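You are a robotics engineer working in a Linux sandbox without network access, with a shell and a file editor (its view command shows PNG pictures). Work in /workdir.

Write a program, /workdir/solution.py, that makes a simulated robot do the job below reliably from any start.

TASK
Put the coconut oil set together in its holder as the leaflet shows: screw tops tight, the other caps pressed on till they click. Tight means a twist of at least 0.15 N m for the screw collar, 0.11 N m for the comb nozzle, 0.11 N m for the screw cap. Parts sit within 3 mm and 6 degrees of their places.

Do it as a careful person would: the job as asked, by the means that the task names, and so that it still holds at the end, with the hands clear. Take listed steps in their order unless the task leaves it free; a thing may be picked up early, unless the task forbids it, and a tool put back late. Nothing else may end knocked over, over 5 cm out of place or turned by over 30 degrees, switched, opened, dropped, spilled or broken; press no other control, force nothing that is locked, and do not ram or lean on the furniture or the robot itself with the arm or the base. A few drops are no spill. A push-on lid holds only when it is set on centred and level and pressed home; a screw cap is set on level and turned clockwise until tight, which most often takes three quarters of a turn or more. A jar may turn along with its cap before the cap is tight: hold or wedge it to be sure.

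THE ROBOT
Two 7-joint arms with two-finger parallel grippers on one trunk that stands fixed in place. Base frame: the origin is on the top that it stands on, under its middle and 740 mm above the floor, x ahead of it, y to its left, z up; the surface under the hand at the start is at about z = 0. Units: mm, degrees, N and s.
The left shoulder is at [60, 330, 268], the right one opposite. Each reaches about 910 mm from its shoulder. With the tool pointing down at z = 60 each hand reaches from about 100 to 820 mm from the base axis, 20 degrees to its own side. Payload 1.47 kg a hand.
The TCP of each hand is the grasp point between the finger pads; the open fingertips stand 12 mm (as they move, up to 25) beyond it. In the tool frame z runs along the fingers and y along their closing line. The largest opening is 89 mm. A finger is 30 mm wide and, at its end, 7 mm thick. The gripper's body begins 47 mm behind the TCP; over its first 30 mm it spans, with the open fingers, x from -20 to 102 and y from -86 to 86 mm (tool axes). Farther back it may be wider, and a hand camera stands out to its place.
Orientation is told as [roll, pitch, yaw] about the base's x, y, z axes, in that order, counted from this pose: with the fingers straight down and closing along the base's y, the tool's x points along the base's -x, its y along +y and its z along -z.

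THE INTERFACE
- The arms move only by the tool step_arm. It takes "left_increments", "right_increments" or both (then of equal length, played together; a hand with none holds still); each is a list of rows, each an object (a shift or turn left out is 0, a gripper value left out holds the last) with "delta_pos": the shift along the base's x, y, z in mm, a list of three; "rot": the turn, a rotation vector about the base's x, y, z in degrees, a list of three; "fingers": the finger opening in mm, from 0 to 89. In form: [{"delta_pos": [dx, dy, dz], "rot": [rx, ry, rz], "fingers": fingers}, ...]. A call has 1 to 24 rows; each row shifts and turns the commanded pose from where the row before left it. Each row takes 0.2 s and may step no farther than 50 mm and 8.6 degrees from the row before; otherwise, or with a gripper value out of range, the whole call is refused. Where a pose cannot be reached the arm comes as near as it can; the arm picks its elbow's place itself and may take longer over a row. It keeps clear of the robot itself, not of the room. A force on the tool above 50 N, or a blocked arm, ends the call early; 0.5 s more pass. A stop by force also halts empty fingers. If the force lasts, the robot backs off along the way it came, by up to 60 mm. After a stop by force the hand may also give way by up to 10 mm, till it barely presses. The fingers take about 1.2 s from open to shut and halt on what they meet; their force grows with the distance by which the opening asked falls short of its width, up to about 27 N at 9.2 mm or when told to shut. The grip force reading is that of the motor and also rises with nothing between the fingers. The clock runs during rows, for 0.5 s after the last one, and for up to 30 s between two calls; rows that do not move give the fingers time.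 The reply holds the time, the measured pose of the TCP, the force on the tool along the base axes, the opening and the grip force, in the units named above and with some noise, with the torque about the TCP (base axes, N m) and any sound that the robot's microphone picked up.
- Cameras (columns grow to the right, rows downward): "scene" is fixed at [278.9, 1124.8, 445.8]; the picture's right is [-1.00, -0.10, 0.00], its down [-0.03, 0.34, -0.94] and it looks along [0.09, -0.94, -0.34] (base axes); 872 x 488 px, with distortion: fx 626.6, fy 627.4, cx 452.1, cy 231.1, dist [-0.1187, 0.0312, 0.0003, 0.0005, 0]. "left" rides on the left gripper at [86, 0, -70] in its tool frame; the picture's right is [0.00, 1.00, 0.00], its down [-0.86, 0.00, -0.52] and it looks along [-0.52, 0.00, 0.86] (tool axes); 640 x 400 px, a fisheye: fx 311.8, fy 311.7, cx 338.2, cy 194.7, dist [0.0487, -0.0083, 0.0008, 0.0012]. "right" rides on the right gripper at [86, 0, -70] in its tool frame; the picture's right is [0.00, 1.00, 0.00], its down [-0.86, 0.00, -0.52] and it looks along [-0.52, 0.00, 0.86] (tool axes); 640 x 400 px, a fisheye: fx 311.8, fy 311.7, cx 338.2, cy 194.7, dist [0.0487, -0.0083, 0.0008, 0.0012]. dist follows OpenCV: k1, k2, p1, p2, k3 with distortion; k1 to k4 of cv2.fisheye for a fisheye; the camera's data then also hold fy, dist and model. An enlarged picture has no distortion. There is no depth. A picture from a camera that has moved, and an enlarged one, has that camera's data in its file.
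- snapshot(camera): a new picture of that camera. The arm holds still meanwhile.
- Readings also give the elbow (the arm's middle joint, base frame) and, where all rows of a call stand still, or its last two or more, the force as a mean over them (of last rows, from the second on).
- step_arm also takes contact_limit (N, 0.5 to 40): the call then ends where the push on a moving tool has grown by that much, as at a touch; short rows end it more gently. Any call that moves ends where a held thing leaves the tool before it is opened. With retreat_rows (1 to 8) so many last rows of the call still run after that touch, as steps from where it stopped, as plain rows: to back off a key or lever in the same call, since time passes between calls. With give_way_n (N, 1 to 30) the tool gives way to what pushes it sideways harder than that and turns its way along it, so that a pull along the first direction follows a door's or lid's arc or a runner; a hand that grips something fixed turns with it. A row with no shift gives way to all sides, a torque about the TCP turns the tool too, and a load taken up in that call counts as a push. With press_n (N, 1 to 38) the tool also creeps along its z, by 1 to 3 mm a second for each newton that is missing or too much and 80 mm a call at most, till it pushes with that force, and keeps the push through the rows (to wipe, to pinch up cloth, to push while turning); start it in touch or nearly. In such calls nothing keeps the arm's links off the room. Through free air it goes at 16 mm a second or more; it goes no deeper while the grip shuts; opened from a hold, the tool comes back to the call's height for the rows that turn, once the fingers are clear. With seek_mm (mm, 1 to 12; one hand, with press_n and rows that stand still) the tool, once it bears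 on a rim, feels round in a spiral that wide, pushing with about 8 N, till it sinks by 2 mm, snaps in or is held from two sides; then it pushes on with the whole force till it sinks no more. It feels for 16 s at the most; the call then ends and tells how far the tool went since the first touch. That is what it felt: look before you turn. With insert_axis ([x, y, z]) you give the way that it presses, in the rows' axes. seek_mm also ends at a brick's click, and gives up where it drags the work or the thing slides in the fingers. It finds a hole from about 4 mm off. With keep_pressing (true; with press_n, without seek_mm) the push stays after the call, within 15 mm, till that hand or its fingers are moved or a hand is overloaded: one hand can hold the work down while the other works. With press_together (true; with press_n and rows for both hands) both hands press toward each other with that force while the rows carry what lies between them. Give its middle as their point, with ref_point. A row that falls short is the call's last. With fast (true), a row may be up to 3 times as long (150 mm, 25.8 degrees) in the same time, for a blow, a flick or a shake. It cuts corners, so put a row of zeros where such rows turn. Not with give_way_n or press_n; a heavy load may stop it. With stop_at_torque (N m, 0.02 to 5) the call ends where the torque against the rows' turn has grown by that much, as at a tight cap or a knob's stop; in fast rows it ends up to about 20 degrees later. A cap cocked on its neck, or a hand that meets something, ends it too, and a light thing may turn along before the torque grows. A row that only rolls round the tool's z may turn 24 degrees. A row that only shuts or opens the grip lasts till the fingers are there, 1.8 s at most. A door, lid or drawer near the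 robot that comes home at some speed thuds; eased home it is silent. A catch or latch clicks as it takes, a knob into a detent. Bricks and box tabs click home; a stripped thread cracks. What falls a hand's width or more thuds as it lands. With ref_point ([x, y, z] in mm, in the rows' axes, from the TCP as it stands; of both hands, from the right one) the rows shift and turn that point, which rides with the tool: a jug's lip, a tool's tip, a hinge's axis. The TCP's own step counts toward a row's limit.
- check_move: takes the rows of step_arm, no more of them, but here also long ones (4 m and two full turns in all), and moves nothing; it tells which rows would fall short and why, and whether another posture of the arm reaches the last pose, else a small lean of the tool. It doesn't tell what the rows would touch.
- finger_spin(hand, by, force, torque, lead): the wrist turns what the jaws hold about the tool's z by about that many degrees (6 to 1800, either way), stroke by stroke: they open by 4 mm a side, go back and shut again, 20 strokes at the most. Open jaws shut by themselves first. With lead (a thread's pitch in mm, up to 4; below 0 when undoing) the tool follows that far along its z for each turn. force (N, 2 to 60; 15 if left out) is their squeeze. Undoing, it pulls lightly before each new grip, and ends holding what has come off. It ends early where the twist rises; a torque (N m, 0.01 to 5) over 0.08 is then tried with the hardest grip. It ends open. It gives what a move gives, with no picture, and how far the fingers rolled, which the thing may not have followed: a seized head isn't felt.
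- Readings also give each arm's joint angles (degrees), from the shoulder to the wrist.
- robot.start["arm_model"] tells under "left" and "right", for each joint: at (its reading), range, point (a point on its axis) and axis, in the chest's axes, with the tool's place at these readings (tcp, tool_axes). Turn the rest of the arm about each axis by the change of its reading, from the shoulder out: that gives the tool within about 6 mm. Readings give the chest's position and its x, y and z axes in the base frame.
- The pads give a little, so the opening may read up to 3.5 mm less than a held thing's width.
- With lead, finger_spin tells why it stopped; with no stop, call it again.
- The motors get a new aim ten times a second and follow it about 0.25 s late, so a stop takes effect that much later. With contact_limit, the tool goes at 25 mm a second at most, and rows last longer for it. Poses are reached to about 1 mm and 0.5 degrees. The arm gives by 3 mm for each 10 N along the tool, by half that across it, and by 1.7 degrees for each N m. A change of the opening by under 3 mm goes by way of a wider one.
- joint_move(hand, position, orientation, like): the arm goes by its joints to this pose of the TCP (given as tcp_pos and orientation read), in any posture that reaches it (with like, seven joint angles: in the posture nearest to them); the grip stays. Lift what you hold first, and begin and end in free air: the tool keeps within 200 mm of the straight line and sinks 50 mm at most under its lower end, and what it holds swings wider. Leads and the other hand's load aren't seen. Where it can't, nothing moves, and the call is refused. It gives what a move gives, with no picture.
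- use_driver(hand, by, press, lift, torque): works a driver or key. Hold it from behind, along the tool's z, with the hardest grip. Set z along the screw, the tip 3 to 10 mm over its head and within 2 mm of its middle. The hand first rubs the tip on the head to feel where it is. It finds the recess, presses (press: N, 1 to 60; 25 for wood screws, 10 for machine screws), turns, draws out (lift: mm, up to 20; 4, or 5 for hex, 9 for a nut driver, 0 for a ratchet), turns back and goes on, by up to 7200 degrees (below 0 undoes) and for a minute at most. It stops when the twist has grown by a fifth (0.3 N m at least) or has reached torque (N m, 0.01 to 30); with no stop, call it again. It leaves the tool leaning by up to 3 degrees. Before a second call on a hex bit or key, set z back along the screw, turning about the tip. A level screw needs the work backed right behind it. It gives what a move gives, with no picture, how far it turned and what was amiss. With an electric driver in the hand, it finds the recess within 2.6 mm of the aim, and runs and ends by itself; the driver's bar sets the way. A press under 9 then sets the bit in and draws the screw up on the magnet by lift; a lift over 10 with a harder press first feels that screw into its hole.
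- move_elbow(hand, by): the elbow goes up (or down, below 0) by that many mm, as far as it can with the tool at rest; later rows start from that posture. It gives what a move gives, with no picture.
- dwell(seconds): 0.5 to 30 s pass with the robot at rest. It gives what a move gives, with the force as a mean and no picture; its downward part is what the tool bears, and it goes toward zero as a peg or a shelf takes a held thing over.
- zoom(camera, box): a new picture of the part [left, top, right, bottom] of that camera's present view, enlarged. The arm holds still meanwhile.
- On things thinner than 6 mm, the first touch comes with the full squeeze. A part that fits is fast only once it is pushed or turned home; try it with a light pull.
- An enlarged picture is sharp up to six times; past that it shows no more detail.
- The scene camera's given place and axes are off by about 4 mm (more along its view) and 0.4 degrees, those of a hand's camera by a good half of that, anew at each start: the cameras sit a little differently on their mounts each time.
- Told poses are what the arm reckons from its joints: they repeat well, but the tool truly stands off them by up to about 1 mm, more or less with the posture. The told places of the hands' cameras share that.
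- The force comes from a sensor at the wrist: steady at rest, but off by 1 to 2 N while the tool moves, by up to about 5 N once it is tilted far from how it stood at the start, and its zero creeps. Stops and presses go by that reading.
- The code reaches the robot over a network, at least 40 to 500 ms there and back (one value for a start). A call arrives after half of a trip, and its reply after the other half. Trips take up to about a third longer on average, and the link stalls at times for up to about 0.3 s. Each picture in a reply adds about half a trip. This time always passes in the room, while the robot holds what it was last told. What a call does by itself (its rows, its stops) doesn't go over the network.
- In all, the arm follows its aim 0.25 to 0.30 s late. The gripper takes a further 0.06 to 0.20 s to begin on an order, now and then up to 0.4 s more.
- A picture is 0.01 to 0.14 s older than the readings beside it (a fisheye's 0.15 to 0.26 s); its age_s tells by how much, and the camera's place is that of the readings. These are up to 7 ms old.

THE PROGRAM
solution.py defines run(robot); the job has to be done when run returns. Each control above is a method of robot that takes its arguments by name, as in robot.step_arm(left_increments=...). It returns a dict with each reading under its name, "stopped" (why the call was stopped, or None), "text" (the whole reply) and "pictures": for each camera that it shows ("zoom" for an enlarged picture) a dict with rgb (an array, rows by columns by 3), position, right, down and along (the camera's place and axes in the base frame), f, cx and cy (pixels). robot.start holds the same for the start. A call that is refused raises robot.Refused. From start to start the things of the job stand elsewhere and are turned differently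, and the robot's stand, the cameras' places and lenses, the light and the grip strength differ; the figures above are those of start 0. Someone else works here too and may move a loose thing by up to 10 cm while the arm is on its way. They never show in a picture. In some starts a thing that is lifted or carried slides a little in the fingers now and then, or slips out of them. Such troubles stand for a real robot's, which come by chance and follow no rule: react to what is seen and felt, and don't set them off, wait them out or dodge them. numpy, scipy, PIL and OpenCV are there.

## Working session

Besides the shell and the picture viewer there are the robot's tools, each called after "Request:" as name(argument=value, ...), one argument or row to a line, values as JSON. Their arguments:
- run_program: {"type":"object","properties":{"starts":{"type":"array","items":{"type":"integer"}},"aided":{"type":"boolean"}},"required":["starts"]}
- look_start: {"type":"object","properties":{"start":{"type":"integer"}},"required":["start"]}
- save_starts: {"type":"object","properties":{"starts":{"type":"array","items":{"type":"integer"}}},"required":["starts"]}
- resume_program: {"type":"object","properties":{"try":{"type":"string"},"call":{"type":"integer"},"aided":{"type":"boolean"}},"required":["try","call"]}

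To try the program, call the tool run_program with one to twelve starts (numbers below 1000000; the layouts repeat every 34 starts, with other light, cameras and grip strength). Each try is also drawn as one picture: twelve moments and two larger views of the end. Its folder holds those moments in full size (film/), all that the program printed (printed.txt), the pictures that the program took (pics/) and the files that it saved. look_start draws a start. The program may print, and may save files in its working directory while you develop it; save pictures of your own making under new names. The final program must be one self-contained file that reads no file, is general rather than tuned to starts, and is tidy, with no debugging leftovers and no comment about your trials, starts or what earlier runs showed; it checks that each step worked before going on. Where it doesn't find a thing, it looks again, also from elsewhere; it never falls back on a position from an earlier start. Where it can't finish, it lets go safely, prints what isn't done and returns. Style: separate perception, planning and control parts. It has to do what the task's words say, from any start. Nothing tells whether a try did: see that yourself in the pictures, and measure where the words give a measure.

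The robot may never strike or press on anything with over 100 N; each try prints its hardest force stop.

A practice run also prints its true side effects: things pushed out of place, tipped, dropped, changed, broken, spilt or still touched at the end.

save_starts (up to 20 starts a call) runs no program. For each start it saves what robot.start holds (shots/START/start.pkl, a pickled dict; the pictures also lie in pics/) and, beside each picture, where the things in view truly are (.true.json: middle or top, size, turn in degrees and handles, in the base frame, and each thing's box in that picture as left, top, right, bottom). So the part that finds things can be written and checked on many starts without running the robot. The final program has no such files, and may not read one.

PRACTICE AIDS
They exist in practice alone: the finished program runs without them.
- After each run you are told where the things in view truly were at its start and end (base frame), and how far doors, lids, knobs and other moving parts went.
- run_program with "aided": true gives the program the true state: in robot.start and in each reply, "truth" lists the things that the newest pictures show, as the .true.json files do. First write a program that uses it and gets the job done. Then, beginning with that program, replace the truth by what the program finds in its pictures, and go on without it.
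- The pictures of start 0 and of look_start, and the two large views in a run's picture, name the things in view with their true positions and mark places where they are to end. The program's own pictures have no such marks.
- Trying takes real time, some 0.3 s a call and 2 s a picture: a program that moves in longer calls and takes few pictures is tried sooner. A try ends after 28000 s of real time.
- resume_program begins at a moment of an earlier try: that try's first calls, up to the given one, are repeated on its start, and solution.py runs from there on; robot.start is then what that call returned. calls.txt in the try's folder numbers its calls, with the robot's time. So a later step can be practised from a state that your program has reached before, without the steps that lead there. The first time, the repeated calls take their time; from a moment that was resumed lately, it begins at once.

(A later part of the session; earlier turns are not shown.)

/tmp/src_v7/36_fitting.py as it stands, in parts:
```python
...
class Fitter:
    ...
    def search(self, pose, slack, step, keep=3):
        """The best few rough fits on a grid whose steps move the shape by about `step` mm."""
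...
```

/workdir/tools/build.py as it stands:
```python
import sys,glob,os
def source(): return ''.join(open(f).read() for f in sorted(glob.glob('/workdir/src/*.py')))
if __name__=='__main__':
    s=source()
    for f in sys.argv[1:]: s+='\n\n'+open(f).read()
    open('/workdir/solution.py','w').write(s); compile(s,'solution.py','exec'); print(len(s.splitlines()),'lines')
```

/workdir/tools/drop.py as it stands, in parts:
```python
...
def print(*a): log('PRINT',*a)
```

```bash
cd /workdir; python3 tools/build.py; for s in 253 287 321 355; do echo == $s; grep -c "cand cap" runs/053_start$s/log.txt; grep "cand cap" runs/053_start$s/log.txt | awk '{b=999;k=0; for(i=3;i<=NF;i++){split($i,a,/[()]/); if(a[2]!="" && a[2]+0<25){k=i-2; sc=a[1]}}; printf "%s ", k? k":"sc : "-"}'; echo; grep "bears cap" runs/053_start$s/log.txt | python3 -c "
import sys,re
for l in sys.stdin:
    m=re.search(r'at\[([^\]]*)\]',l); v=[float(x) for x in m.group(1).split()]
    d=((v[0]+91)**2+(v[1]-24)**2)**.5
    if d<40 or ' True ' in l: print(l.strip().replace('identify<_examine<search','')[:120])
" | head -24; done; grep -n "LEG\|PRINT it\|PRINT no\|fit cap" runs/053_start{253,355}/log.txt | cut -c1-200
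```

```text
2824 lines
== 253
80
1:1.03 1:1.03 1:1.03 1:1.06 1:0.90 1:0.90 1:0.90 1:0.95 1:0.99 1:0.99 1:1.07 1:1.02 1:0.99 1:1.00 1:1.03 1:1.06 1:1.06 1:1.06 1:1.06 1:1.06 1:1.04 1:0.99 1:0.99 1:0.99 1:0.99 1:0.99 1:0.99 1:0.99 1:1.04 1:0.97 1:0.97 1:0.97 1:0.98 1:0.98 1:0.98 1:0.98 1:0.99 1:0.99 1:0.99 1:0.99 1:0.95 1:0.94 1:0.94 1:0.95 1:0.95 1:0.95 1:1.00 1:1.00 1:1.00 1:1.00 1:1.00 1:1.00 1:0.96 1:1.01 1:1.01 1:1.01 1:1.01 1:1.01 1:1.01 1:1.01 1:1.07 1:1.07 1:1.07 1:1.07 1:1.05 1:1.05 1:1.05 1:1.05 1:1.05 1:1.05 1:1.03 1:1.03 1:1.01 1:1.01 1:1.01 1:1.02 1:1.05 1:1.07 1:1.07 1:1.07 
bears cap  True sup 0.84/100 col 1.00 tilt 90 at[ 268.3 -218.5   11.7] true[ 359.3 -242.5   11.7]
bears cap  True sup 0.79/121 col 1.00 tilt 90 at[ 271.5 -192.9   11.7] true[ 362.5 -216.9   11.7]
bears cap  True sup 0.86/117 col 0.00 tilt 90 at[181.4 277.   43.7] true[272.4 253.   43.7]
== 287
34
1:0.95 1:0.95 1:0.95 1:0.94 1:0.96 1:0.99 1:0.99 1:1.02 1:1.04 1:1.04 2:0.87 2:0.87 2:0.87 1:1.00 1:1.00 1:1.00 1:1.00 2:0.87 2:0.87 2:0.87 1:0.88 1:0.88 1:0.88 1:0.91 1:0.91 2:0.88 2:0.88 1:1.01 1:1.05 1:1.05 1:1.04 1:1.04 1:1.04 1:1.04 
== 321
6
1:1.06 1:1.01 1:1.01 1:1.01 1:1.02 1:1.02 
bears cap  True sup 0.65/300 col 0.34 tilt 0 at[-91.6  23.1   0. ] true[-0.6 -0.9  0. ]
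== 355
87
1:0.99 1:0.99 1:0.99 1:1.02 1:1.02 1:1.02 1:1.02 1:1.02 1:1.02 1:0.95 1:0.95 1:0.95 1:0.88 1:0.94 1:0.94 1:0.94 1:0.94 1:0.94 1:0.94 1:0.94 1:0.95 1:0.95 1:0.94 1:0.92 1:0.93 1:0.93 1:0.98 1:1.04 1:1.08 1:1.08 1:1.08 1:1.07 1:1.07 1:1.07 1:1.09 1:1.10 1:0.95 1:0.94 1:0.94 1:0.94 1:0.95 1:0.98 1:1.06 1:1.09 1:1.09 1:1.09 1:1.08 1:1.08 1:1.09 1:1.10 1:1.11 1:0.91 1:0.91 1:0.91 1:0.91 1:0.91 1:0.91 1:0.98 1:0.91 1:0.91 1:0.91 1:0.91 1:0.92 1:0.92 1:0.92 1:1.04 1:1.06 1:1.07 1:1.07 1:1.07 1:1.07 1:0.99 1:0.96 1:0.96 1:0.96 1:1.02 1:1.02 1:0.97 1:0.96 1:0.96 1:0.96 1:0.92 1:0.95 1:0.97 1:0.97 1:0.97 1:0.97 
bears cap  True sup 0.88/94 col 1.00 tilt 90 at[ 271.9 -216.3   11.7] true[ 362.9 -240.3   11.7]
bears cap  True sup 0.56/135 col 0.04 tilt 90 at[121.7 224.   43.7] true[212.7 200.   43.7]
bears cap  True sup 0.54/130 col 0.00 tilt 90 at[122.4 224.2  43.7] true[213.4 200.2  43.7]
bears cap  True sup 0.56/135 col 0.03 tilt 90 at[121.8 223.9  43.7] true[212.8 199.9  43.7]
runs/053_start253/log.txt:179:   fit cap track<_standing<_anyhow sup 0.58/36 d[ 10.3 -12.3   0. ] r[0. 0. 0.] true[ 194.2 -394.9    0. ]
runs/053_start253/log.txt:181:LEG cap left [ 248.3 -205.2   29.2] -14.999999999999998 -173.02352603254954 9.691562144472915 [420.4 544.9   0. ]
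runs/053_start253/log.txt:191:   fit cap track<_aim_at<_grip sup 0.09/136 d[ -6.1 -16.4   0. ] r[ -0.   -0.  -10.2] true[-333.1  268.2   11.7]
runs/053_start253/log.txt:193:PRINT it is not where it was
runs/053_start253/log.txt:199:   fit cap track<_standing<_anyhow sup 0.14/164 d[-15.7   2.5   0. ] r[0. 0. 0.] true[-334.3  257.9    0. ]
runs/053_start253/log.txt:200:   fit cap track<_fallen<_anyhow sup 0.35/236 d[0.3 0.1 0. ] r[-0.  -0.  -0.1] true[-323.6  250.7   11.7]
runs/053_start253/log.txt:201:   fit cap track<_fallen<_anyhow sup 0.21/264 d[-0.1  0.2  0. ] r[ 0.  -0.  -2.1] true[-318.6  264.1   21.7]
runs/053_start253/log.txt:202:   fit cap track<_fallen<_anyhow sup 0.44/236 d[ 0.1 -0.   0. ] r[0.  0.  0.1] true[-337.5  245.    23.7]
runs/053_start253/log.txt:203:   fit cap track<_fallen<_anyhow sup 0.42/226 d[-3.5 -3.3 -0. ] r[ 0. -0.  0.] true[-326.4  262.9   10.2]
runs/053_start253/log.txt:204:   fit cap track<_fallen<_anyhow sup 0.40/148 d[-5.8 -6.2  0. ] r[-0. -0.  0.] true[-329.9  258.8   11.6]
runs/053_start253/log.txt:205:   fit cap track<_fallen<_anyhow sup 0.43/220 d[ 0.5 -0.4  0. ] r[ 0.   0.  -0.1] true[-343.6  272.2   12.4]
runs/053_start253/log.txt:216:   fit cap track<_standing<_anyhow sup 0.11/206 d[-7.5 11.4  0. ] r[0. 0. 0.] true[-176.  -608.8    0. ]
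runs/053_start253/log.txt:224:   fit cap track<_standing<_anyhow sup 0.16/300 d[-15.4 -13.8   0. ] r[0. 0. 0.] true[617.3  99.1   0. ]
runs/053_start253/log.txt:225:   fit cap track<_fallen<_anyhow sup 0.19/300 d[ 1.8 -7.2  0. ] r[-0.  -0.   1.4] true[621.9  98.4   9.8]
runs/053_start253/log.txt:226:   fit cap track<_fallen<_anyhow sup 0.40/300 d[2.  2.2 0. ] r[-0.  -0.  -0.6] true[631.   88.   11.7]
runs/053_start253/log.txt:227:   fit cap track<_fallen<_anyhow sup 0.41/300 d[1.3 3.5 0. ] r[-0.  -0.  -8.1] true[608.3 106.2  11.7]
runs/053_start253/log.txt:228:   fit cap track<_fallen<_anyhow sup 0.41/300 d[-1.6 -2.   0. ] r[ 0.  0. -0.] true[620.7 104.1   7.2]
runs/053_start253/log.txt:229:   fit cap track<_fallen<_anyhow sup 0.45/300 d[0.3 0.4 0. ] r[ 0.  -0.   0.1] true[624.8 108.9   9.6]
runs/053_start253/log.txt:230:   fit cap track<_fallen<_anyhow sup 0.39/300 d[0.2 0.3 0. ] r[0. 0. 0.] true[608.5  87.7  24. ]
runs/053_start253/log.txt:233:   fit cap track<_standing<_anyhow sup 0.08/300 d[-0.6 -5.9  0. ] r[0. 0. 0.] true[651.9  93.    0. ]
runs/053_start253/log.txt:234:   fit cap track<_fallen<_anyhow sup 0.30/300 d[-3.8 -1.7  0. ] r[  0.    0.  -10.4] true[630.   90.2  22.7]
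runs/053_start253/log.txt:235:   fit cap track<_fallen<_anyhow sup 0.29/300 d[-7.4  5.9  0. ] r[-0.   0.   0.2] true[634.1  80.6  10.4]
runs/053_start253/log.txt:236:   fit cap track<_fallen<_anyhow sup 0.23/300 d[-1.6 -2.9  0. ] r[0.  0.  7.9] true[619.7 106.8  23.2]
runs/053_start253/log.txt:237:   fit cap track<_fallen<_anyhow sup 0.32/300 d[-0.3 -3.1  0. ] r[-0.  0.  0.] true[629.3  67.2  21.1]
runs/053_start253/log.txt:238:   fit cap track<_fallen<_anyhow sup 0.30/300 d[ 0.8  0.8 -0. ] r[-0.   0.  -0.1] true[625.1  88.9   6.9]
runs/053_start253/log.txt:239:   fit cap track<_fallen<_anyhow sup 0.29/300 d[-0.7 -2.8  0. ] r[-0. -0. -0.] true[627.3 114.5  10.5]
runs/053_start253/log.txt:242:   fit cap track<_standing<_anyhow sup 0.01/79 d[ 1.2 -8.   0. ] r[0. 0. 0.] true[395.6 296.4   0. ]
runs/053_start253/log.txt:251:   fit cap track<_standing<_anyhow sup 0.16/207 d[-13.3 -12.    0. ] r[0. 0. 0.] true[246.9 138.4  32. ]
runs/053_start253/log.txt:252:   fit cap track<_fallen<_anyhow sup 0.23/291 d[-6.7 -0.5  0. ] r[-0.  -0.  -2.4] true[234.3 152.6  42. ]
runs/053_start253/log.txt:253:   fit cap track<_fallen<_anyhow sup 0.31/300 d[0.  0.2 0. ] r[ 0.  -0.   0.1] true[249.5 129.9  39.2]
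runs/053_start253/log.txt:254:   fit cap track<_fallen<_anyhow sup 0.30/300 d[-0.1  0.1  0. ] r[-0.   0.   0.1] true[234.7 136.4  42.9]
runs/053_start253/log.txt:255:   fit cap track<_fallen<_anyhow sup 0.31/300 d[-0.7  1.   0. ] r[0.  0.  0.1] true[256.4 145.4  43. ]
runs/053_start253/log.txt:256:   fit cap track<_fallen<_anyhow sup 0.34/290 d[-2.2 -1.   0. ] r[-0.  -0.  -0.1] true[230.8 133.8  43.7]
runs/053_start253/log.txt:257:   fit cap track<_fallen<_anyhow sup 0.34/300 d[2.1 0.6 0. ] r[-0. -0.  0.] true[259.2 145.9  43.7]
runs/053_start253/log.txt:259:   fit cap track<_standing<_anyhow sup 0.25/205 d[1.9 5.7 0. ] r[0. 0. 0.] true[279.4 115.6  32. ]
runs/053_start253/log.txt:260:   fit cap track<_fallen<_anyhow sup 0.40/300 d[-1.5  3.5  0. ] r[-0.   0.   5.3] true[256.5 108.1  39.4]
runs/053_start253/log.txt:261:   fit cap track<_fallen<_anyhow sup 0.34/300 d[-0.3  2.   0. ] r[-0.   0.  -0.2] true[253.2 129.3  54.7]
runs/053_start253/log.txt:262:   fit cap track<_fallen<_anyhow sup 0.35/300 d[ 0.7 -0.4  0. ] r[0.  0.  0.2] true[243.5 107.7  43.7]
runs/053_start253/log.txt:263:   fit cap track<_fallen<_anyhow sup 0.37/300 d[ 0.1 -0.3  0. ] r[ 0. -0.  0.] true[271.9 119.7  43.7]
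runs/053_start253/log.txt:264:   fit cap track<_fallen<_anyhow sup 0.37/300 d[-1.2  4.2  0. ] r[ 0.  -0.   4.1] true[256.7 108.1  39.5]
runs/053_start253/log.txt:265:   fit cap track<_fallen<_anyhow sup 0.35/289 d[-0.1  0.4  0. ] r[-0.   0.   0.1] true[259.  101.6  42. ]
runs/053_start253/log.txt:267:   fit cap track<_standing<_anyhow sup 0.29/221 d[ -5.  -12.9   0. ] r[0. 0. 0.] true[216.6 121.   32. ]
runs/053_start253/log.txt:268:   fit cap track<_fallen<_anyhow sup 0.33/300 d[-0.8  2.   0. ] r[ 0. -0. -0.] true[235.4 124.8  43.2]
runs/053_start253/log.txt:269:   fit cap track<_fallen<_anyhow sup 0.21/300 d[5.7 0.2 0. ] r[-0.  -0.   4.2] true[236.2 137.8  42.7]
runs/053_start253/log.txt:270:   fit cap track<_fallen<_anyhow sup 0.28/300 d[0.1 0.  0. ] r[-0.   0.   0.2] true[249.7 129.7  39.3]
runs/053_start253/log.txt:271:   fit cap track<_fallen<_anyhow sup 0.22/300 d[ 7.1 -9.1  0. ] r[0. 0. 3.] true[256.8 134.9  42.4]
runs/053_start253/log.txt:272:   fit cap track<_fallen<_anyhow sup 0.48/300 d[-0.   0.1  0. ] r[ 0. -0. -0.] true[207.6 112.3  43.7]
runs/053_start253/log.txt:273:   fit cap track<_fallen<_anyhow sup 0.46/300 d[-0.6  1.4  0. ] r[-0.  -0.   0.1] true[235.2 124.1  43.7]
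runs/053_start253/log.txt:275:   fit cap track<_standing<_anyhow sup 0.40/220 d[-15.7  11.8   0. ] r[0. 0. 0.] true[223.2 105.2  32. ]
runs/053_start253/log.txt:276:   fit cap track<_fallen<_anyhow sup 0.26/300 d[-2.1 -2.9  0. ] r[0.  0.  0.1] true[266.5  91.4  42.6]
runs/053_start253/log.txt:277:   fit cap track<_fallen<_anyhow sup 0.24/300 d[1.5 5.9 0. ] r[ 0. -0. 10.] true[259.3 109.3  48.7]
runs/053_start253/log.txt:278:   fit cap track<_fallen<_anyhow sup 0.32/289 d[0.3 0.  0. ] r[-0.  -0.   2.7] true[259.3 101.4  42. ]
runs/053_start253/log.txt:279:   fit cap track<_fallen<_anyhow sup 0.38/300 d[-1.6  3.1  0. ] r[0.  0.  5.5] true[256.5 108.1  39.4]
runs/053_start253/log.txt:280:   fit cap track<_fallen<_anyhow sup 0.35/300 d[ 0.5 -0.   0. ] r[ 0.   0.  -0.1] true[271.3 117.7  45.2]
runs/053_start253/log.txt:281:   fit cap track<_fallen<_anyhow sup 0.33/289 d[ 0.8 -0.3  0. ] r[-0.  0.  0.] true[243.6 107.7  43.7]
runs/053_start253/log.txt:283:   fit cap track<_standing<_anyhow sup 0.20/252 d[ 14.1 -10.7   0. ] r[0. 0. 0.] true[ 190.5 -159.2   66. ]
runs/053_start253/log.txt:284:   fit cap track<_fallen<_anyhow sup 0.28/300 d[-1.4  0.3  0. ] r[-0.   0.  -0.1] true[ 178.4 -134.5   86.6]
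runs/053_start253/log.txt:285:   fit cap track<_fallen<_anyhow sup 0.29/300 d[1.1 0.  0. ] r[-0. -0. -0.] true[ 175.7 -141.4   76.2]
runs/053_start253/log.txt:286:   fit cap track<_fallen<_anyhow sup 0.31/300 d[-3.2 -2.1  0. ] r[-0.  -0.  -0.1] true[ 175.7 -163.8   90.4]
runs/053_start253/log.txt:287:   fit cap track<_fallen<_anyhow sup 0.35/287 d[-5.4  8.8  0. ] r[-0.  -0.   2.9] true[ 188.4 -161.7   77.6]
runs/053_start253/log.txt:288:   fit cap track<_fallen<_anyhow sup 0.39/300 d[-0.6 -0.   0. ] r[ 0. -0.  0.] true[ 174.8 -138.1   77.6]
runs/053_start253/log.txt:289:   fit cap track<_fallen<_anyhow sup 0.39/300 d[-1.3 -0.   0. ] r[ 0.  -0.  -0.1] true[ 187.6 -161.8   76.3]
runs/053_start253/log.txt:291:   fit cap track<_standing<_anyhow sup 0.14/198 d[-8. -7.  0.] r[0. 0. 0.] true[ 197.8 -138.6   66. ]
runs/053_start253/log.txt:292:   fit cap track<_fallen<_anyhow sup 0.32/300 d[2.1 1.  0. ] r[-0.  -0.   0.3] true[ 180.6 -160.9   89.7]
runs/053_start253/log.txt:293:   fit cap track<_fallen<_anyhow sup 0.33/287 d[0. 1. 0.] r[ 0. -0. -0.] true[ 190.2 -165.3   77.6]
runs/053_start253/log.txt:294:   fit cap track<_fallen<_anyhow sup 0.32/300 d[3.1 1.1 0. ] r[-0. -0. -0.] true[ 201.9 -145.1   76.1]
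runs/053_start253/log.txt:295:   fit cap track<_fallen<_anyhow sup 0.32/300 d[-3.2 -2.   0. ] r[0.  0.  0.2] true[ 175.3 -163.9   89.7]
runs/053_start253/log.txt:296:   fit cap track<_fallen<_anyhow sup 0.39/300 d[-0.7 -0.   0. ] r[0. 0. 0.] true[ 174.6 -138.3   77.6]
runs/053_start253/log.txt:297:   fit cap track<_fallen<_anyhow sup 0.39/300 d[-1.4 -0.   0. ] r[-0.   0.  -0.1] true[ 187.4 -161.9   76.2]
runs/053_start253/log.txt:299:   fit cap track<_standing<_anyhow sup 0.23/249 d[10.8  4.1  0. ] r[0. 0. 0.] true[ 246.2 -110.6   66. ]
runs/053_start253/log.txt:300:   fit cap track<_fallen<_anyhow sup 0.38/300 d[ 0.4 -0.3  0. ] r[-0.  -0.  -0.2] true[ 236.  -101.6   87.9]
runs/053_start253/log.txt:301:   fit cap track<_fallen<_anyhow sup 0.26/286 d[ 0.2 -0.4  0. ] r[0.  0.  1.2] true[ 231.8 -117.8   72. ]
runs/053_start253/log.txt:302:   fit cap track<_fallen<_anyhow sup 0.27/300 d[-1.6  1.1  0. ] r[-0.   0.  -0.5] true[ 242.7 -104.6   73.1]
runs/053_start253/log.txt:303:   fit cap track<_fallen<_anyhow sup 0.43/300 d[ 0.4 -0.4  0. ] r[-0.  -0.   0.1] true[ 223.  -118.8   79.4]
runs/053_start253/log.txt:304:   fit cap track<_fallen<_anyhow sup 0.30/295 d[1.7 0.7 0. ] r[-0.   0.  -0.4] true[ 249.7 -102.9   77.7]
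runs/053_start253/log.txt:305:   fit cap track<_fallen<_anyhow sup 0.34/300 d[-1.1  0.9  0. ] r[0. 0. 0.] true[ 247.7 -103.4   76.7]
runs/053_start253/log.txt:310:   fit cap track<_standing<_anyhow sup 0.44/113 d[ 9.5 -7.2  0. ] r[0. 0. 0.] true[ 208.  -369.4    0. ]
runs/053_start253/log.txt:312:PRINT no arm can get at it
runs/053_start253/log.txt:333:   fit cap track<_standing<_anyhow sup 0.32/248 d[ 4.1 15.2  0. ] r[0. 0. 0.] true[ -57.  -236.4   32. ]
runs/053_start253/log.txt:334:   fit cap track<_fallen<_anyhow sup 0.30/300 d[-4.  -0.9  0. ] r[ 0.  -0.  -3.6] true[ -91.1 -267.9   42.8]
runs/053_start253/log.txt:335:   fit cap track<_fallen<_anyhow sup 0.22/300 d[2.3 0.  0. ] r[-0.  -0.  -1.8] true[ -81.6 -249.8   44.8]
runs/053_start253/log.txt:336:   fit cap track<_fallen<_anyhow sup 0.33/300 d[ 0.5 -0.3  0. ] r[ 0.   0.  -0.7] true[ -69.7 -270.4   38. ]
runs/053_start253/log.txt:337:   fit cap track<_fallen<_anyhow sup 0.38/300 d[ 2.  -0.4  0. ] r[-0.   0.   0.2] true[ -51.4 -259.    43.6]
runs/053_start253/log.txt:338:   fit cap track<_fallen<_anyhow sup 0.38/300 d[ 0.2 -0.2  0. ] r[ 0.  -0.  -1.2] true[ -70.2 -222.    43.7]
runs/053_start253/log.txt:339:   fit cap track<_fallen<_anyhow sup 0.23/297 d[-1.2  1.1  0. ] r[ 0.  -0.  -2.8] true[ -85.8 -278.5   43.9]
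runs/053_start253/log.txt:341:   fit cap track<_standing<_anyhow sup 0.20/219 d[ -0.6 -11.6   0. ] r[0. 0. 0.] true[-102.6 -246.9   32. ]
runs/053_start253/log.txt:342:   fit cap track<_fallen<_anyhow sup 0.34/300 d[ 0.1 -0.   0. ] r[-0.   0.   0.2] true[-137.2 -249.5   42.4]
runs/053_start253/log.txt:343:   fit cap track<_fallen<_anyhow sup 0.30/300 d[-7.1 -7.4  0. ] r[-0. -0. -4.] true[-102.7 -266.7   36.9]
runs/053_start253/log.txt:344:   fit cap track<_fallen<_anyhow sup 0.30/300 d[-7.  -7.4  0. ] r[ 0.   0.  -3.9] true[-102.6 -266.8   37. ]
runs/053_start253/log.txt:345:   fit cap track<_fallen<_anyhow sup 0.43/300 d[-1.1  0.2  0. ] r[ 0.   0.  -0.1] true[-114.8 -274.2   44.6]
runs/053_start253/log.txt:346:   fit cap track<_fallen<_anyhow sup 0.38/300 d[ 0.1 -0.   0. ] r[ 0.  -0.  -0.7] true[ -70.5 -222.    43.7]
runs/053_start253/log.txt:347:   fit cap track<_fallen<_anyhow sup 0.37/300 d[ 0.2 -0.   0. ] r[-0. -0. -0.] true[-129.7 -237.8   43.7]
runs/053_start253/log.txt:349:   fit cap track<_standing<_anyhow sup 0.21/194 d[ 3.8 -6.6  0. ] r[0. 0. 0.] true[ 136.  -195.5   66. ]
runs/053_start253/log.txt:350:   fit cap track<_fallen<_anyhow sup 0.33/300 d[ 0.2 -0.2  0. ] r[0.  0.  0.1] true[ 130.2 -186.8   76. ]
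runs/053_start253/log.txt:351:   fit cap track<_fallen<_anyhow sup 0.46/300 d[-0.1  0.1  0. ] r[-0.  0. -0.] true[ 136.1 -209.4   75.1]
runs/053_start253/log.txt:352:   fit cap track<_fallen<_anyhow sup 0.37/300 d[-0.5  0.7  0. ] r[0. 0. 0.] true[ 153.1 -196.2   77. ]
< truncated lines 119-3836 >
...   43.6]
runs/053_start355/log.txt:2931:   fit cap track<_fallen<_anyhow sup 0.33/300 d[-6.7  1.7  0. ] r[-0.  -0.  -9.5] true[  97.2 -453.5   42. ]
runs/053_start355/log.txt:2932:   fit cap track<_fallen<_anyhow sup 0.23/300 d[ 0.3 -0.6  0. ] r[ 0.  -0.  -1.1] true[ 112.7 -443.7   42. ]
runs/053_start355/log.txt:2933:   fit cap track<_fallen<_anyhow sup 0.34/300 d[ 1.3 -0.6  0. ] r[-0.   0.  -0.1] true[ 111.8 -446.1   40. ]
runs/053_start355/log.txt:2935:   fit cap track<_standing<_anyhow sup 0.09/205 d[-11.    9.2   0. ] r[0. 0. 0.] true[ 116.  -395.5   32. ]
runs/053_start355/log.txt:2936:   fit cap track<_fallen<_anyhow sup 0.38/300 d[ 0.6 -0.4  0. ] r[ 0.  -0.  -0.1] true[ 130.1 -421.4   41.2]
runs/053_start355/log.txt:2937:   fit cap track<_fallen<_anyhow sup 0.30/300 d[4.5 1.  0. ] r[-0.  0.  0.] true[ 109.7 -432.8   52.2]
runs/053_start355/log.txt:2938:   fit cap track<_fallen<_anyhow sup 0.32/300 d[ 0.9 -0.6  0. ] r[-0.   0.   0.4] true[ 124.3 -421.1   38.7]
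runs/053_start355/log.txt:2939:   fit cap track<_fallen<_anyhow sup 0.42/300 d[-2.4  1.1  0. ] r[ 0.  -0.  -2.9] true[ 126.8 -445.    41. ]
runs/053_start355/log.txt:2940:   fit cap track<_fallen<_anyhow sup 0.39/300 d[-0.2  0.1  0. ] r[-0.  0.  0.] true[ 103.6 -429.    43.7]
runs/053_start355/log.txt:2941:   fit cap track<_fallen<_anyhow sup 0.36/300 d[-0.6 -5.   0. ] r[ 0.  -0.   0.2] true[ 128.9 -422.9   53.6]
runs/053_start355/log.txt:2943:   fit cap track<_standing<_anyhow sup 0.10/203 d[12.1  8.7  0. ] r[0. 0. 0.] true[  96.2 -405.7   32. ]
runs/053_start355/log.txt:2944:   fit cap track<_fallen<_anyhow sup 0.25/300 d[ 0.5 -0.2  0. ] r[-0.   0.  -0.2] true[ 103.6 -398.1   39. ]
runs/053_start355/log.txt:2945:   fit cap track<_fallen<_anyhow sup 0.25/300 d[ 0.5 -0.2  0. ] r[-0.  0. -0.] true[ 103.5 -398.1   39. ]
runs/053_start355/log.txt:2946:   fit cap track<_fallen<_anyhow sup 0.23/300 d[-2.  1.  0.] r[ 0.  -0.  -1.3] true[  98.3 -448.    39.1]
runs/053_start355/log.txt:2947:   fit cap track<_fallen<_anyhow sup 0.23/300 d[ 0.9 -7.5  0. ] r[0.  0.  0.1] true[ 100.9 -429.2   55.1]
runs/053_start355/log.txt:2948:   fit cap track<_fallen<_anyhow sup 0.28/300 d[-5.3  0.5  0. ] r[ -0.    0.  -10.8] true[  96.4 -449.5   42.1]
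runs/053_start355/log.txt:2949:   fit cap track<_fallen<_anyhow sup 0.19/285 d[ 0.7 -0.6  0. ] r[ 0. -0. -0.] true[  96.  -434.5   41.8]
runs/053_start355/log.txt:2951:   fit cap track<_standing<_anyhow sup 0.18/207 d[-11.9   0.4   0. ] r[0. 0. 0.] true[ 105.8 -363.4   32. ]
runs/053_start355/log.txt:2952:   fit cap track<_fallen<_anyhow sup 0.30/300 d[-0.7  1.1  0. ] r[ 0.  -0.   0.1] true[ 131.  -363.2   38.7]
runs/053_start355/log.txt:2953:   fit cap track<_fallen<_anyhow sup 0.28/300 d[-0.1  0.1  0. ] r[-0.  -0.  -0.1] true[  93.7 -353.9   42.3]
runs/053_start355/log.txt:2954:   fit cap track<_fallen<_anyhow sup 0.31/300 d[ 1.3 -0.   0. ] r[ 0.  -0.  -0.2] true[ 134.7 -342.5   55. ]
runs/053_start355/log.txt:2955:   fit cap track<_fallen<_anyhow sup 0.36/300 d[ 0.2 -0.   0. ] r[ 0.  -0.   0.2] true[  91.9 -362.5   55. ]
runs/053_start355/log.txt:2956:   fit cap track<_fallen<_anyhow sup 0.31/288 d[ 3.  -4.6  0. ] r[ 0. -0.  0.] true[ 134.5 -370.1   42.3]
runs/053_start355/log.txt:2957:   fit cap track<_fallen<_anyhow sup 0.38/300 d[-0.4  0.6  0. ] r[-0.   0.   0.2] true[ 118.2 -358.2   42.4]
runs/053_start355/log.txt:2959:   fit cap track<_standing<_anyhow sup 0.15/209 d[11.6  8.7  0. ] r[0. 0. 0.] true[  86.3 -364.8   32. ]
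runs/053_start355/log.txt:2960:   fit cap track<_fallen<_anyhow sup 0.31/300 d[2.9 4.3 0. ] r[ 0.  -0.   0.8] true[  90.4 -359.7   47.4]
runs/053_start355/log.txt:2961:   fit cap track<_fallen<_anyhow sup 0.32/300 d[ 1.  -0.6  0. ] r[ 0.  -0.  -0.1] true[  77.4 -372.    41.3]
runs/053_start355/log.txt:2962:   fit cap track<_fallen<_anyhow sup 0.13/300 d[1.6 4.7 0. ] r[ 0.  -0.  -8.2] true[  96.9 -356.5   41.7]
runs/053_start355/log.txt:2963:   fit cap track<_fallen<_anyhow sup 0.25/300 d[-0.4  0.3  0. ] r[-0.  -0.  -0.2] true[  74.  -356.4   42.3]
runs/053_start355/log.txt:2964:   fit cap track<_fallen<_anyhow sup 0.18/300 d[2.3 7.9 0. ] r[-0.   0.  -5.9] true[  72.  -360.5   56.2]
runs/053_start355/log.txt:2965:   fit cap track<_fallen<_anyhow sup 0.20/286 d[-1.2  7.9  0. ] r[-0.  -0.  -0.1] true[  80.4 -356.    41.9]
runs/053_start355/log.txt:2967:   fit cap track<_standing<_anyhow sup 0.14/268 d[15. 12.  0.] r[0. 0. 0.] true[ 123.4 -310.8   32. ]
runs/053_start355/log.txt:2968:   fit cap track<_fallen<_anyhow sup 0.21/300 d[ 0.1 -0.2  0. ] r[-0.   0.   0.3] true[  87.7 -353.3   53.7]
runs/053_start355/log.txt:2969:   fit cap track<_fallen<_anyhow sup 0.28/300 d[-2.1  2.2  0. ] r[-0.   0.  -0.5] true[  89.4 -287.2   52.5]
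runs/053_start355/log.txt:2970:   fit cap track<_fallen<_anyhow sup 0.29/300 d[ 1. -1.  0.] r[ 0.  -0.   0.9] true[  86.3 -309.8   39.1]
runs/053_start355/log.txt:2971:   fit cap track<_fallen<_anyhow sup 0.30/300 d[ 0.8 -0.8  0. ] r[-0.   0.   0.3] true[  86.7 -310.7   39.5]
runs/053_start355/log.txt:2972:   fit cap track<_fallen<_anyhow sup 0.27/300 d[ 0.7 -0.6  0. ] r[ 0.   0.  -0.2] true[  90.5 -342.7   41.8]
runs/053_start355/log.txt:2973:   fit cap track<_fallen<_anyhow sup 0.28/287 d[ 1.4 -1.8  0. ] r[ 0. -0.  1.] true[  83.6 -301.9   38.2]
runs/053_start355/log.txt:2975:   fit cap track<_standing<_anyhow sup 0.10/212 d[10.3 12.8  0. ] r[0. 0. 0.] true[  75.7 -319.7   32. ]
runs/053_start355/log.txt:2976:   fit cap track<_fallen<_anyhow sup 0.26/300 d[-0.1  4.4  0. ] r[-0.   0.   0.5] true[  36.8 -331.2   39.1]
runs/053_start355/log.txt:2977:   fit cap track<_fallen<_anyhow sup 0.31/300 d[-0.7  0.6  0. ] r[ 0. -0. -0.] true[  71.1 -310.5   52.4]
runs/053_start355/log.txt:2978:   fit cap track<_fallen<_anyhow sup 0.27/300 d[ 0.4 -1.2  0. ] r[0. 0. 0.] true[  49.6 -340.6   53.7]
runs/053_start355/log.txt:2979:   fit cap track<_fallen<_anyhow sup 0.27/300 d[ 3.3 -6.4  0. ] r[-0.  -0.   0.3] true[  43.4 -340.1   45.4]
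runs/053_start355/log.txt:2980:   fit cap track<_fallen<_anyhow sup 0.28/300 d[-1.2  7.   0. ] r[-0.  0. -0.] true[  42.2 -344.6   42.2]
runs/053_start355/log.txt:2981:   fit cap track<_fallen<_anyhow sup 0.20/286 d[ 1.1 -1.1  0. ] r[-0.   0.   0.2] true[  80.5 -356.    41.9]
runs/053_start355/log.txt:2983:   fit cap track<_standing<_anyhow sup 0.18/208 d[ -5.  -15.9   0. ] r[0. 0. 0.] true[  94.1 -297.8   32. ]
runs/053_start355/log.txt:2984:   fit cap track<_fallen<_anyhow sup 0.30/286 d[ 1.5 -1.7  0. ] r[ 0.   0.  -0.4] true[  83.7 -301.2   38.3]
runs/053_start355/log.txt:2985:   fit cap track<_fallen<_anyhow sup 0.30/300 d[ 1.2 -1.2  0. ] r[ 0. -0.  1.] true[  86.3 -309.7   39. ]
runs/053_start355/log.txt:2986:   fit cap track<_fallen<_anyhow sup 0.27/300 d[ 0.2 -0.   0. ] r[ 0.  -0.   0.2] true[  80.7 -281.    38.4]
runs/053_start355/log.txt:2987:   fit cap track<_fallen<_anyhow sup 0.27/300 d[-0.3  0.7  0. ] r[ 0.  -0.   0.5] true[  80.8 -281.    38.5]
runs/053_start355/log.txt:2988:   fit cap track<_fallen<_anyhow sup 0.27/300 d[-0.1  0.2  0. ] r[ 0.  -0.   0.2] true[  82.4 -258.2   51.9]
runs/053_start355/log.txt:2989:   fit cap track<_fallen<_anyhow sup 0.30/300 d[-0.4  0.5  0. ] r[ 0.  -0.   0.1] true[ 107.  -292.9   55.7]
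runs/053_start355/log.txt:2991:   fit cap track<_standing<_anyhow sup 0.13/214 d[14.1 -5.6  0. ] r[0. 0. 0.] true[  70.3 -297.1   32. ]
runs/053_start355/log.txt:2992:   fit cap track<_fallen<_anyhow sup 0.21/300 d[ 1.2 -6.4  0. ] r[-0.  -0.   0.8] true[  56.9 -296.1   56.5]
runs/053_start355/log.txt:2993:   fit cap track<_fallen<_anyhow sup 0.30/300 d[ 0.1 -0.3  0. ] r[0. 0. 0.] true[  62.8 -285.3   43.7]
runs/053_start355/log.txt:2994:   fit cap track<_fallen<_anyhow sup 0.30/300 d[-1.   1.2  0. ] r[-0.  0. -0.] true[  59.8 -264.1   52. ]
runs/053_start355/log.txt:2995:   fit cap track<_fallen<_anyhow sup 0.28/300 d[ 1.7 -2.1  0. ] r[-0. -0. -0.] true[  79.3 -255.7   47.6]
runs/053_start355/log.txt:2996:   fit cap track<_fallen<_anyhow sup 0.18/300 d[ 0.5 -0.7  0. ] r[-0.   0.  -0.3] true[  84.2 -274.5   41.8]
runs/053_start355/log.txt:2997:   fit cap track<_fallen<_anyhow sup 0.17/288 d[ 0.9 -3.8  0. ] r[ 0.  -0.  -0.5] true[  68.6 -289.2   42.1]
runs/053_start355/log.txt:2999:   fit cap track<_standing<_anyhow sup 0.17/252 d[13.6 -1.7  0. ] r[0. 0. 0.] true[ 103.4 -242.6   32. ]
runs/053_start355/log.txt:3000:   fit cap track<_fallen<_anyhow sup 0.26/300 d[-3.7  5.5  0. ] r[ 0.  -0.   6.6] true[ 102.7 -241.4   44.5]
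runs/053_start355/log.txt:3001:   fit cap track<_fallen<_anyhow sup 0.28/300 d[-0.8  1.2  0. ] r[-0.  -0.   0.1] true[  93.5 -253.    42.8]
runs/053_start355/log.txt:3002:   fit cap track<_fallen<_anyhow sup 0.34/300 d[-0.7  1.1  0. ] r[-0.  0. -0.] true[ 114.2 -248.    42.7]
runs/053_start355/log.txt:3003:   fit cap track<_fallen<_anyhow sup 0.31/300 d[5.3 2.4 0. ] r[ 0.  -0.   0.3] true[ 117.4 -272.5   39.2]
runs/053_start355/log.txt:3004:   fit cap track<_fallen<_anyhow sup 0.34/300 d[ 0.6 -0.8  0. ] r[ 0. -0.  0.] true[  90.5 -257.1   45.4]
runs/053_start355/log.txt:3005:   fit cap track<_fallen<_anyhow sup 0.29/300 d[-0.   0.1  0. ] r[ 0. -0.  0.] true[ 117.9 -248.6   43.7]
runs/053_start355/log.txt:3007:   fit cap track<_standing<_anyhow sup 0.01/214 d[-8.5 13.   0. ] r[0. 0. 0.] true[  38.4 -237.7   32. ]
runs/053_start355/log.txt:3008:   fit cap track<_fallen<_anyhow sup 0.25/300 d[ 0.2 -0.2  0. ] r[0.  0.  0.1] true[  51.3 -262.6   42.7]
runs/053_start355/log.txt:3009:   fit cap track<_fallen<_anyhow sup 0.30/300 d[ 1.8 -1.9  0. ] r[-0.  0. -0.] true[  56.  -261.5   47.5]
runs/053_start355/log.txt:3010:   fit cap track<_fallen<_anyhow sup 0.20/300 d[ 1.  -3.5  0. ] r[0. 0. 1.] true[  52.8 -278.5   56.7]
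runs/053_start355/log.txt:3011:   fit cap track<_fallen<_anyhow sup 0.32/300 d[-0.1  0.2  0. ] r[ 0.  -0.  -0.1] true[  73.5 -257.    42.3]
runs/053_start355/log.txt:3012:   fit cap track<_fallen<_anyhow sup 0.33/300 d[ 0.7 -0.7  0. ] r[-0.  0.  0.] true[  48.  -264.7   43.7]
runs/053_start355/log.txt:3013:   fit cap track<_fallen<_anyhow sup 0.23/300 d[ 2.3 -6.6  0. ] r[-0.   0.  -0.2] true[  38.1 -267.2   41.5]
runs/053_start355/log.txt:3020:   fit cap track<_standing<_anyhow sup 0.08/208 d[-8.8  4.6  0. ] r[0. 0. 0.] true[122.7 210.3  66. ]
runs/053_start355/log.txt:3021:   fit cap track<_fallen<_anyhow sup 0.12/295 d[ 3.3 -3.2  0. ] r[ 0. -0.  2.] true[134.9 226.3  84.7]
runs/053_start355/log.txt:3022:   fit cap track<_fallen<_anyhow sup 0.29/290 d[ 0.5 -0.   0. ] r[-0. -0.  0.] true[124.3 231.5  77.7]
runs/053_start355/log.txt:3023:   fit cap track<_fallen<_anyhow sup 0.15/300 d[1.6 0.  0. ] r[-0.   0.  -0.4] true[135.  228.3  90.1]
runs/053_start355/log.txt:3024:   fit cap track<_fallen<_anyhow sup 0.32/300 d[-1.6 -0.1  0. ] r[-0.   0.  -0.1] true[152.9 193.2  76.9]
runs/053_start355/log.txt:3025:   fit cap track<_fallen<_anyhow sup 0.33/172 d[ 5.9 -2.6  0. ] r[ 0.   0.  -8.5] true[169.1 167.   77.7]
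runs/053_start355/log.txt:3026:   fit cap track<_fallen<_anyhow sup 0.27/300 d[4.6 8.9 0. ] r[-0.   0.  -5.7] true[133.4 243.1  86.9]
runs/053_start355/log.txt:3028:   fit cap track<_standing<_anyhow sup 0.11/207 d[ 14.  -13.3   0. ] r[0. 0. 0.] true[128.5 221.9  66. ]
runs/053_start355/log.txt:3029:   fit cap track<_fallen<_anyhow sup 0.17/276 d[0.  0.2 0. ] r[-0.  -0.  -0.5] true[126.1 233.2  72.9]
runs/053_start355/log.txt:3030:   fit cap track<_fallen<_anyhow sup 0.13/300 d[-1.6  0.   0. ] r[-0.   0.   3.9] true[134.3 228.   89.4]
runs/053_start355/log.txt:3031:   fit cap track<_fallen<_anyhow sup 0.35/300 d[-1.   0.1  0. ] r[0.  0.  0.1] true[124.  229.9  84.6]
runs/053_start355/log.txt:3032:   fit cap track<_fallen<_anyhow sup 0.32/300 d[0.1 0.  0. ] r[ 0. -0.  0.] true[138.6 247.1  72.9]
runs/053_start355/log.txt:3033:   fit cap track<_fallen<_anyhow sup 0.32/300 d[ 0.2 -0.   0. ] r[-0.  0. -0.] true[138.8 247.2  73. ]
runs/053_start355/log.txt:3034:   fit cap track<_fallen<_anyhow sup 0.32/300 d[0.2 0.  0. ] r[ 0. -0.  0.] true[138.8 247.2  73. ]
runs/053_start355/log.txt:3042:   fit cap track<_standing<_anyhow sup 0.26/218 d[-11.1 -13.6   0. ] r[0. 0. 0.] true[-234.1  -71.5   66. ]
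runs/053_start355/log.txt:3043:   fit cap track<_fallen<_anyhow sup 0.18/300 d[8.6 8.4 0. ] r[-0.  -0.  -2.5] true[-232.7  -18.    87.6]
runs/053_start355/log.txt:3044:   fit cap track<_fallen<_anyhow sup 0.36/300 d[-0.3 -1.2  0. ] r[-0. -0.  0.] true[-219.   -68.9   84.4]
runs/053_start355/log.txt:3045:   fit cap track<_fallen<_anyhow sup 0.22/300 d[3.  5.7 0. ] r[ 0.  -0.  -0.2] true[-221.6  -16.7   87.2]
runs/053_start355/log.txt:3046:   fit cap track<_fallen<_anyhow sup 0.41/300 d[0.2 0.9 0. ] r[-0. -0.  0.] true[-220.1  -70.3   90.3]
runs/053_start355/log.txt:3047:   fit cap track<_fallen<_anyhow sup 0.31/300 d[-0.4  1.2  0. ] r[ 0.  -0.  -1.2] true[-234.6  -91.8   73.3]
runs/053_start355/log.txt:3048:   fit cap track<_fallen<_anyhow sup 0.47/300 d[0.  0.3 0. ] r[ 0.  -0.  -0.1] true[-244.6  -69.5   78. ]
runs/053_start355/log.txt:3050:   fit cap track<_standing<_anyhow sup 0.35/222 d[-9.6 11.1  0. ] r[0. 0. 0.] true[-235.8  -80.7   66. ]
runs/053_start355/log.txt:3051:   fit cap track<_fallen<_anyhow sup 0.37/264 d[ 1.5 -1.6  0. ] r[-0.  -0.   6.1] true[-234.9  -85.8   91. ]
runs/053_start355/log.txt:3052:   fit cap track<_fallen<_anyhow sup 0.20/298 d[-0.1 -0.6  0. ] r[-0.   0.  -0.4] true[-233.2 -130.7   79.1]
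runs/053_start355/log.txt:3053:   fit cap track<_fallen<_anyhow sup 0.39/253 d[-0.4 -4.7  0. ] r[ 0.  -0.  -0.1] true[-234.1  -83.1   83.9]
runs/053_start355/log.txt:3054:   fit cap track<_fallen<_anyhow sup 0.38/300 d[0.2 0.7 0. ] r[0. 0. 0.] true[-219.5  -93.3   73.3]
runs/053_start355/log.txt:3055:   fit cap track<_fallen<_anyhow sup 0.38/300 d[ 1.2 -0.3  0. ] r[-0.   0.  -0.3] true[-243.3  -69.6   78.1]
runs/053_start355/log.txt:3056:   fit cap track<_fallen<_anyhow sup 0.40/300 d[0.3 1.1 0. ] r[0. 0. 0.] true[-220.3  -70.4   90.4]
runs/053_start355/log.txt:3058:   fit cap track<_standing<_anyhow sup 0.24/235 d[ 3.7 -6.5  0. ] r[0. 0. 0.] true[-225.8 -132.1   66. ]
runs/053_start355/log.txt:3059:   fit cap track<_fallen<_anyhow sup 0.36/300 d[-0.6 -1.5  0. ] r[ 0.  -0.   0.1] true[-223.2 -117.5   82.4]
runs/053_start355/log.txt:3060:   fit cap track<_fallen<_anyhow sup 0.28/288 d[0.4 3.6 0. ] r[-0.   0.  -0.4] true[-252.1 -120.1   77.7]
runs/053_start355/log.txt:3061:   fit cap track<_fallen<_anyhow sup 0.41/293 d[-0.6 -1.4  0. ] r[ 0. -0. -0.] true[-224.5 -147.5   74.9]
runs/053_start355/log.txt:3062:   fit cap track<_fallen<_anyhow sup 0.34/300 d[-3.9  2.6  0. ] r[-0.   0.   0.1] true[-247.  -134.    75.8]
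runs/053_start355/log.txt:3063:   fit cap track<_fallen<_anyhow sup 0.39/300 d[-0.5 -1.2  0. ] r[-0.  0.  0.] true[-224.9 -122.9   89.3]
runs/053_start355/log.txt:3064:   fit cap track<_fallen<_anyhow sup 0.29/300 d[-0.3 -1.5  0. ] r[-0.   0.   0.2] true[-225.  -150.2   76.3]
```

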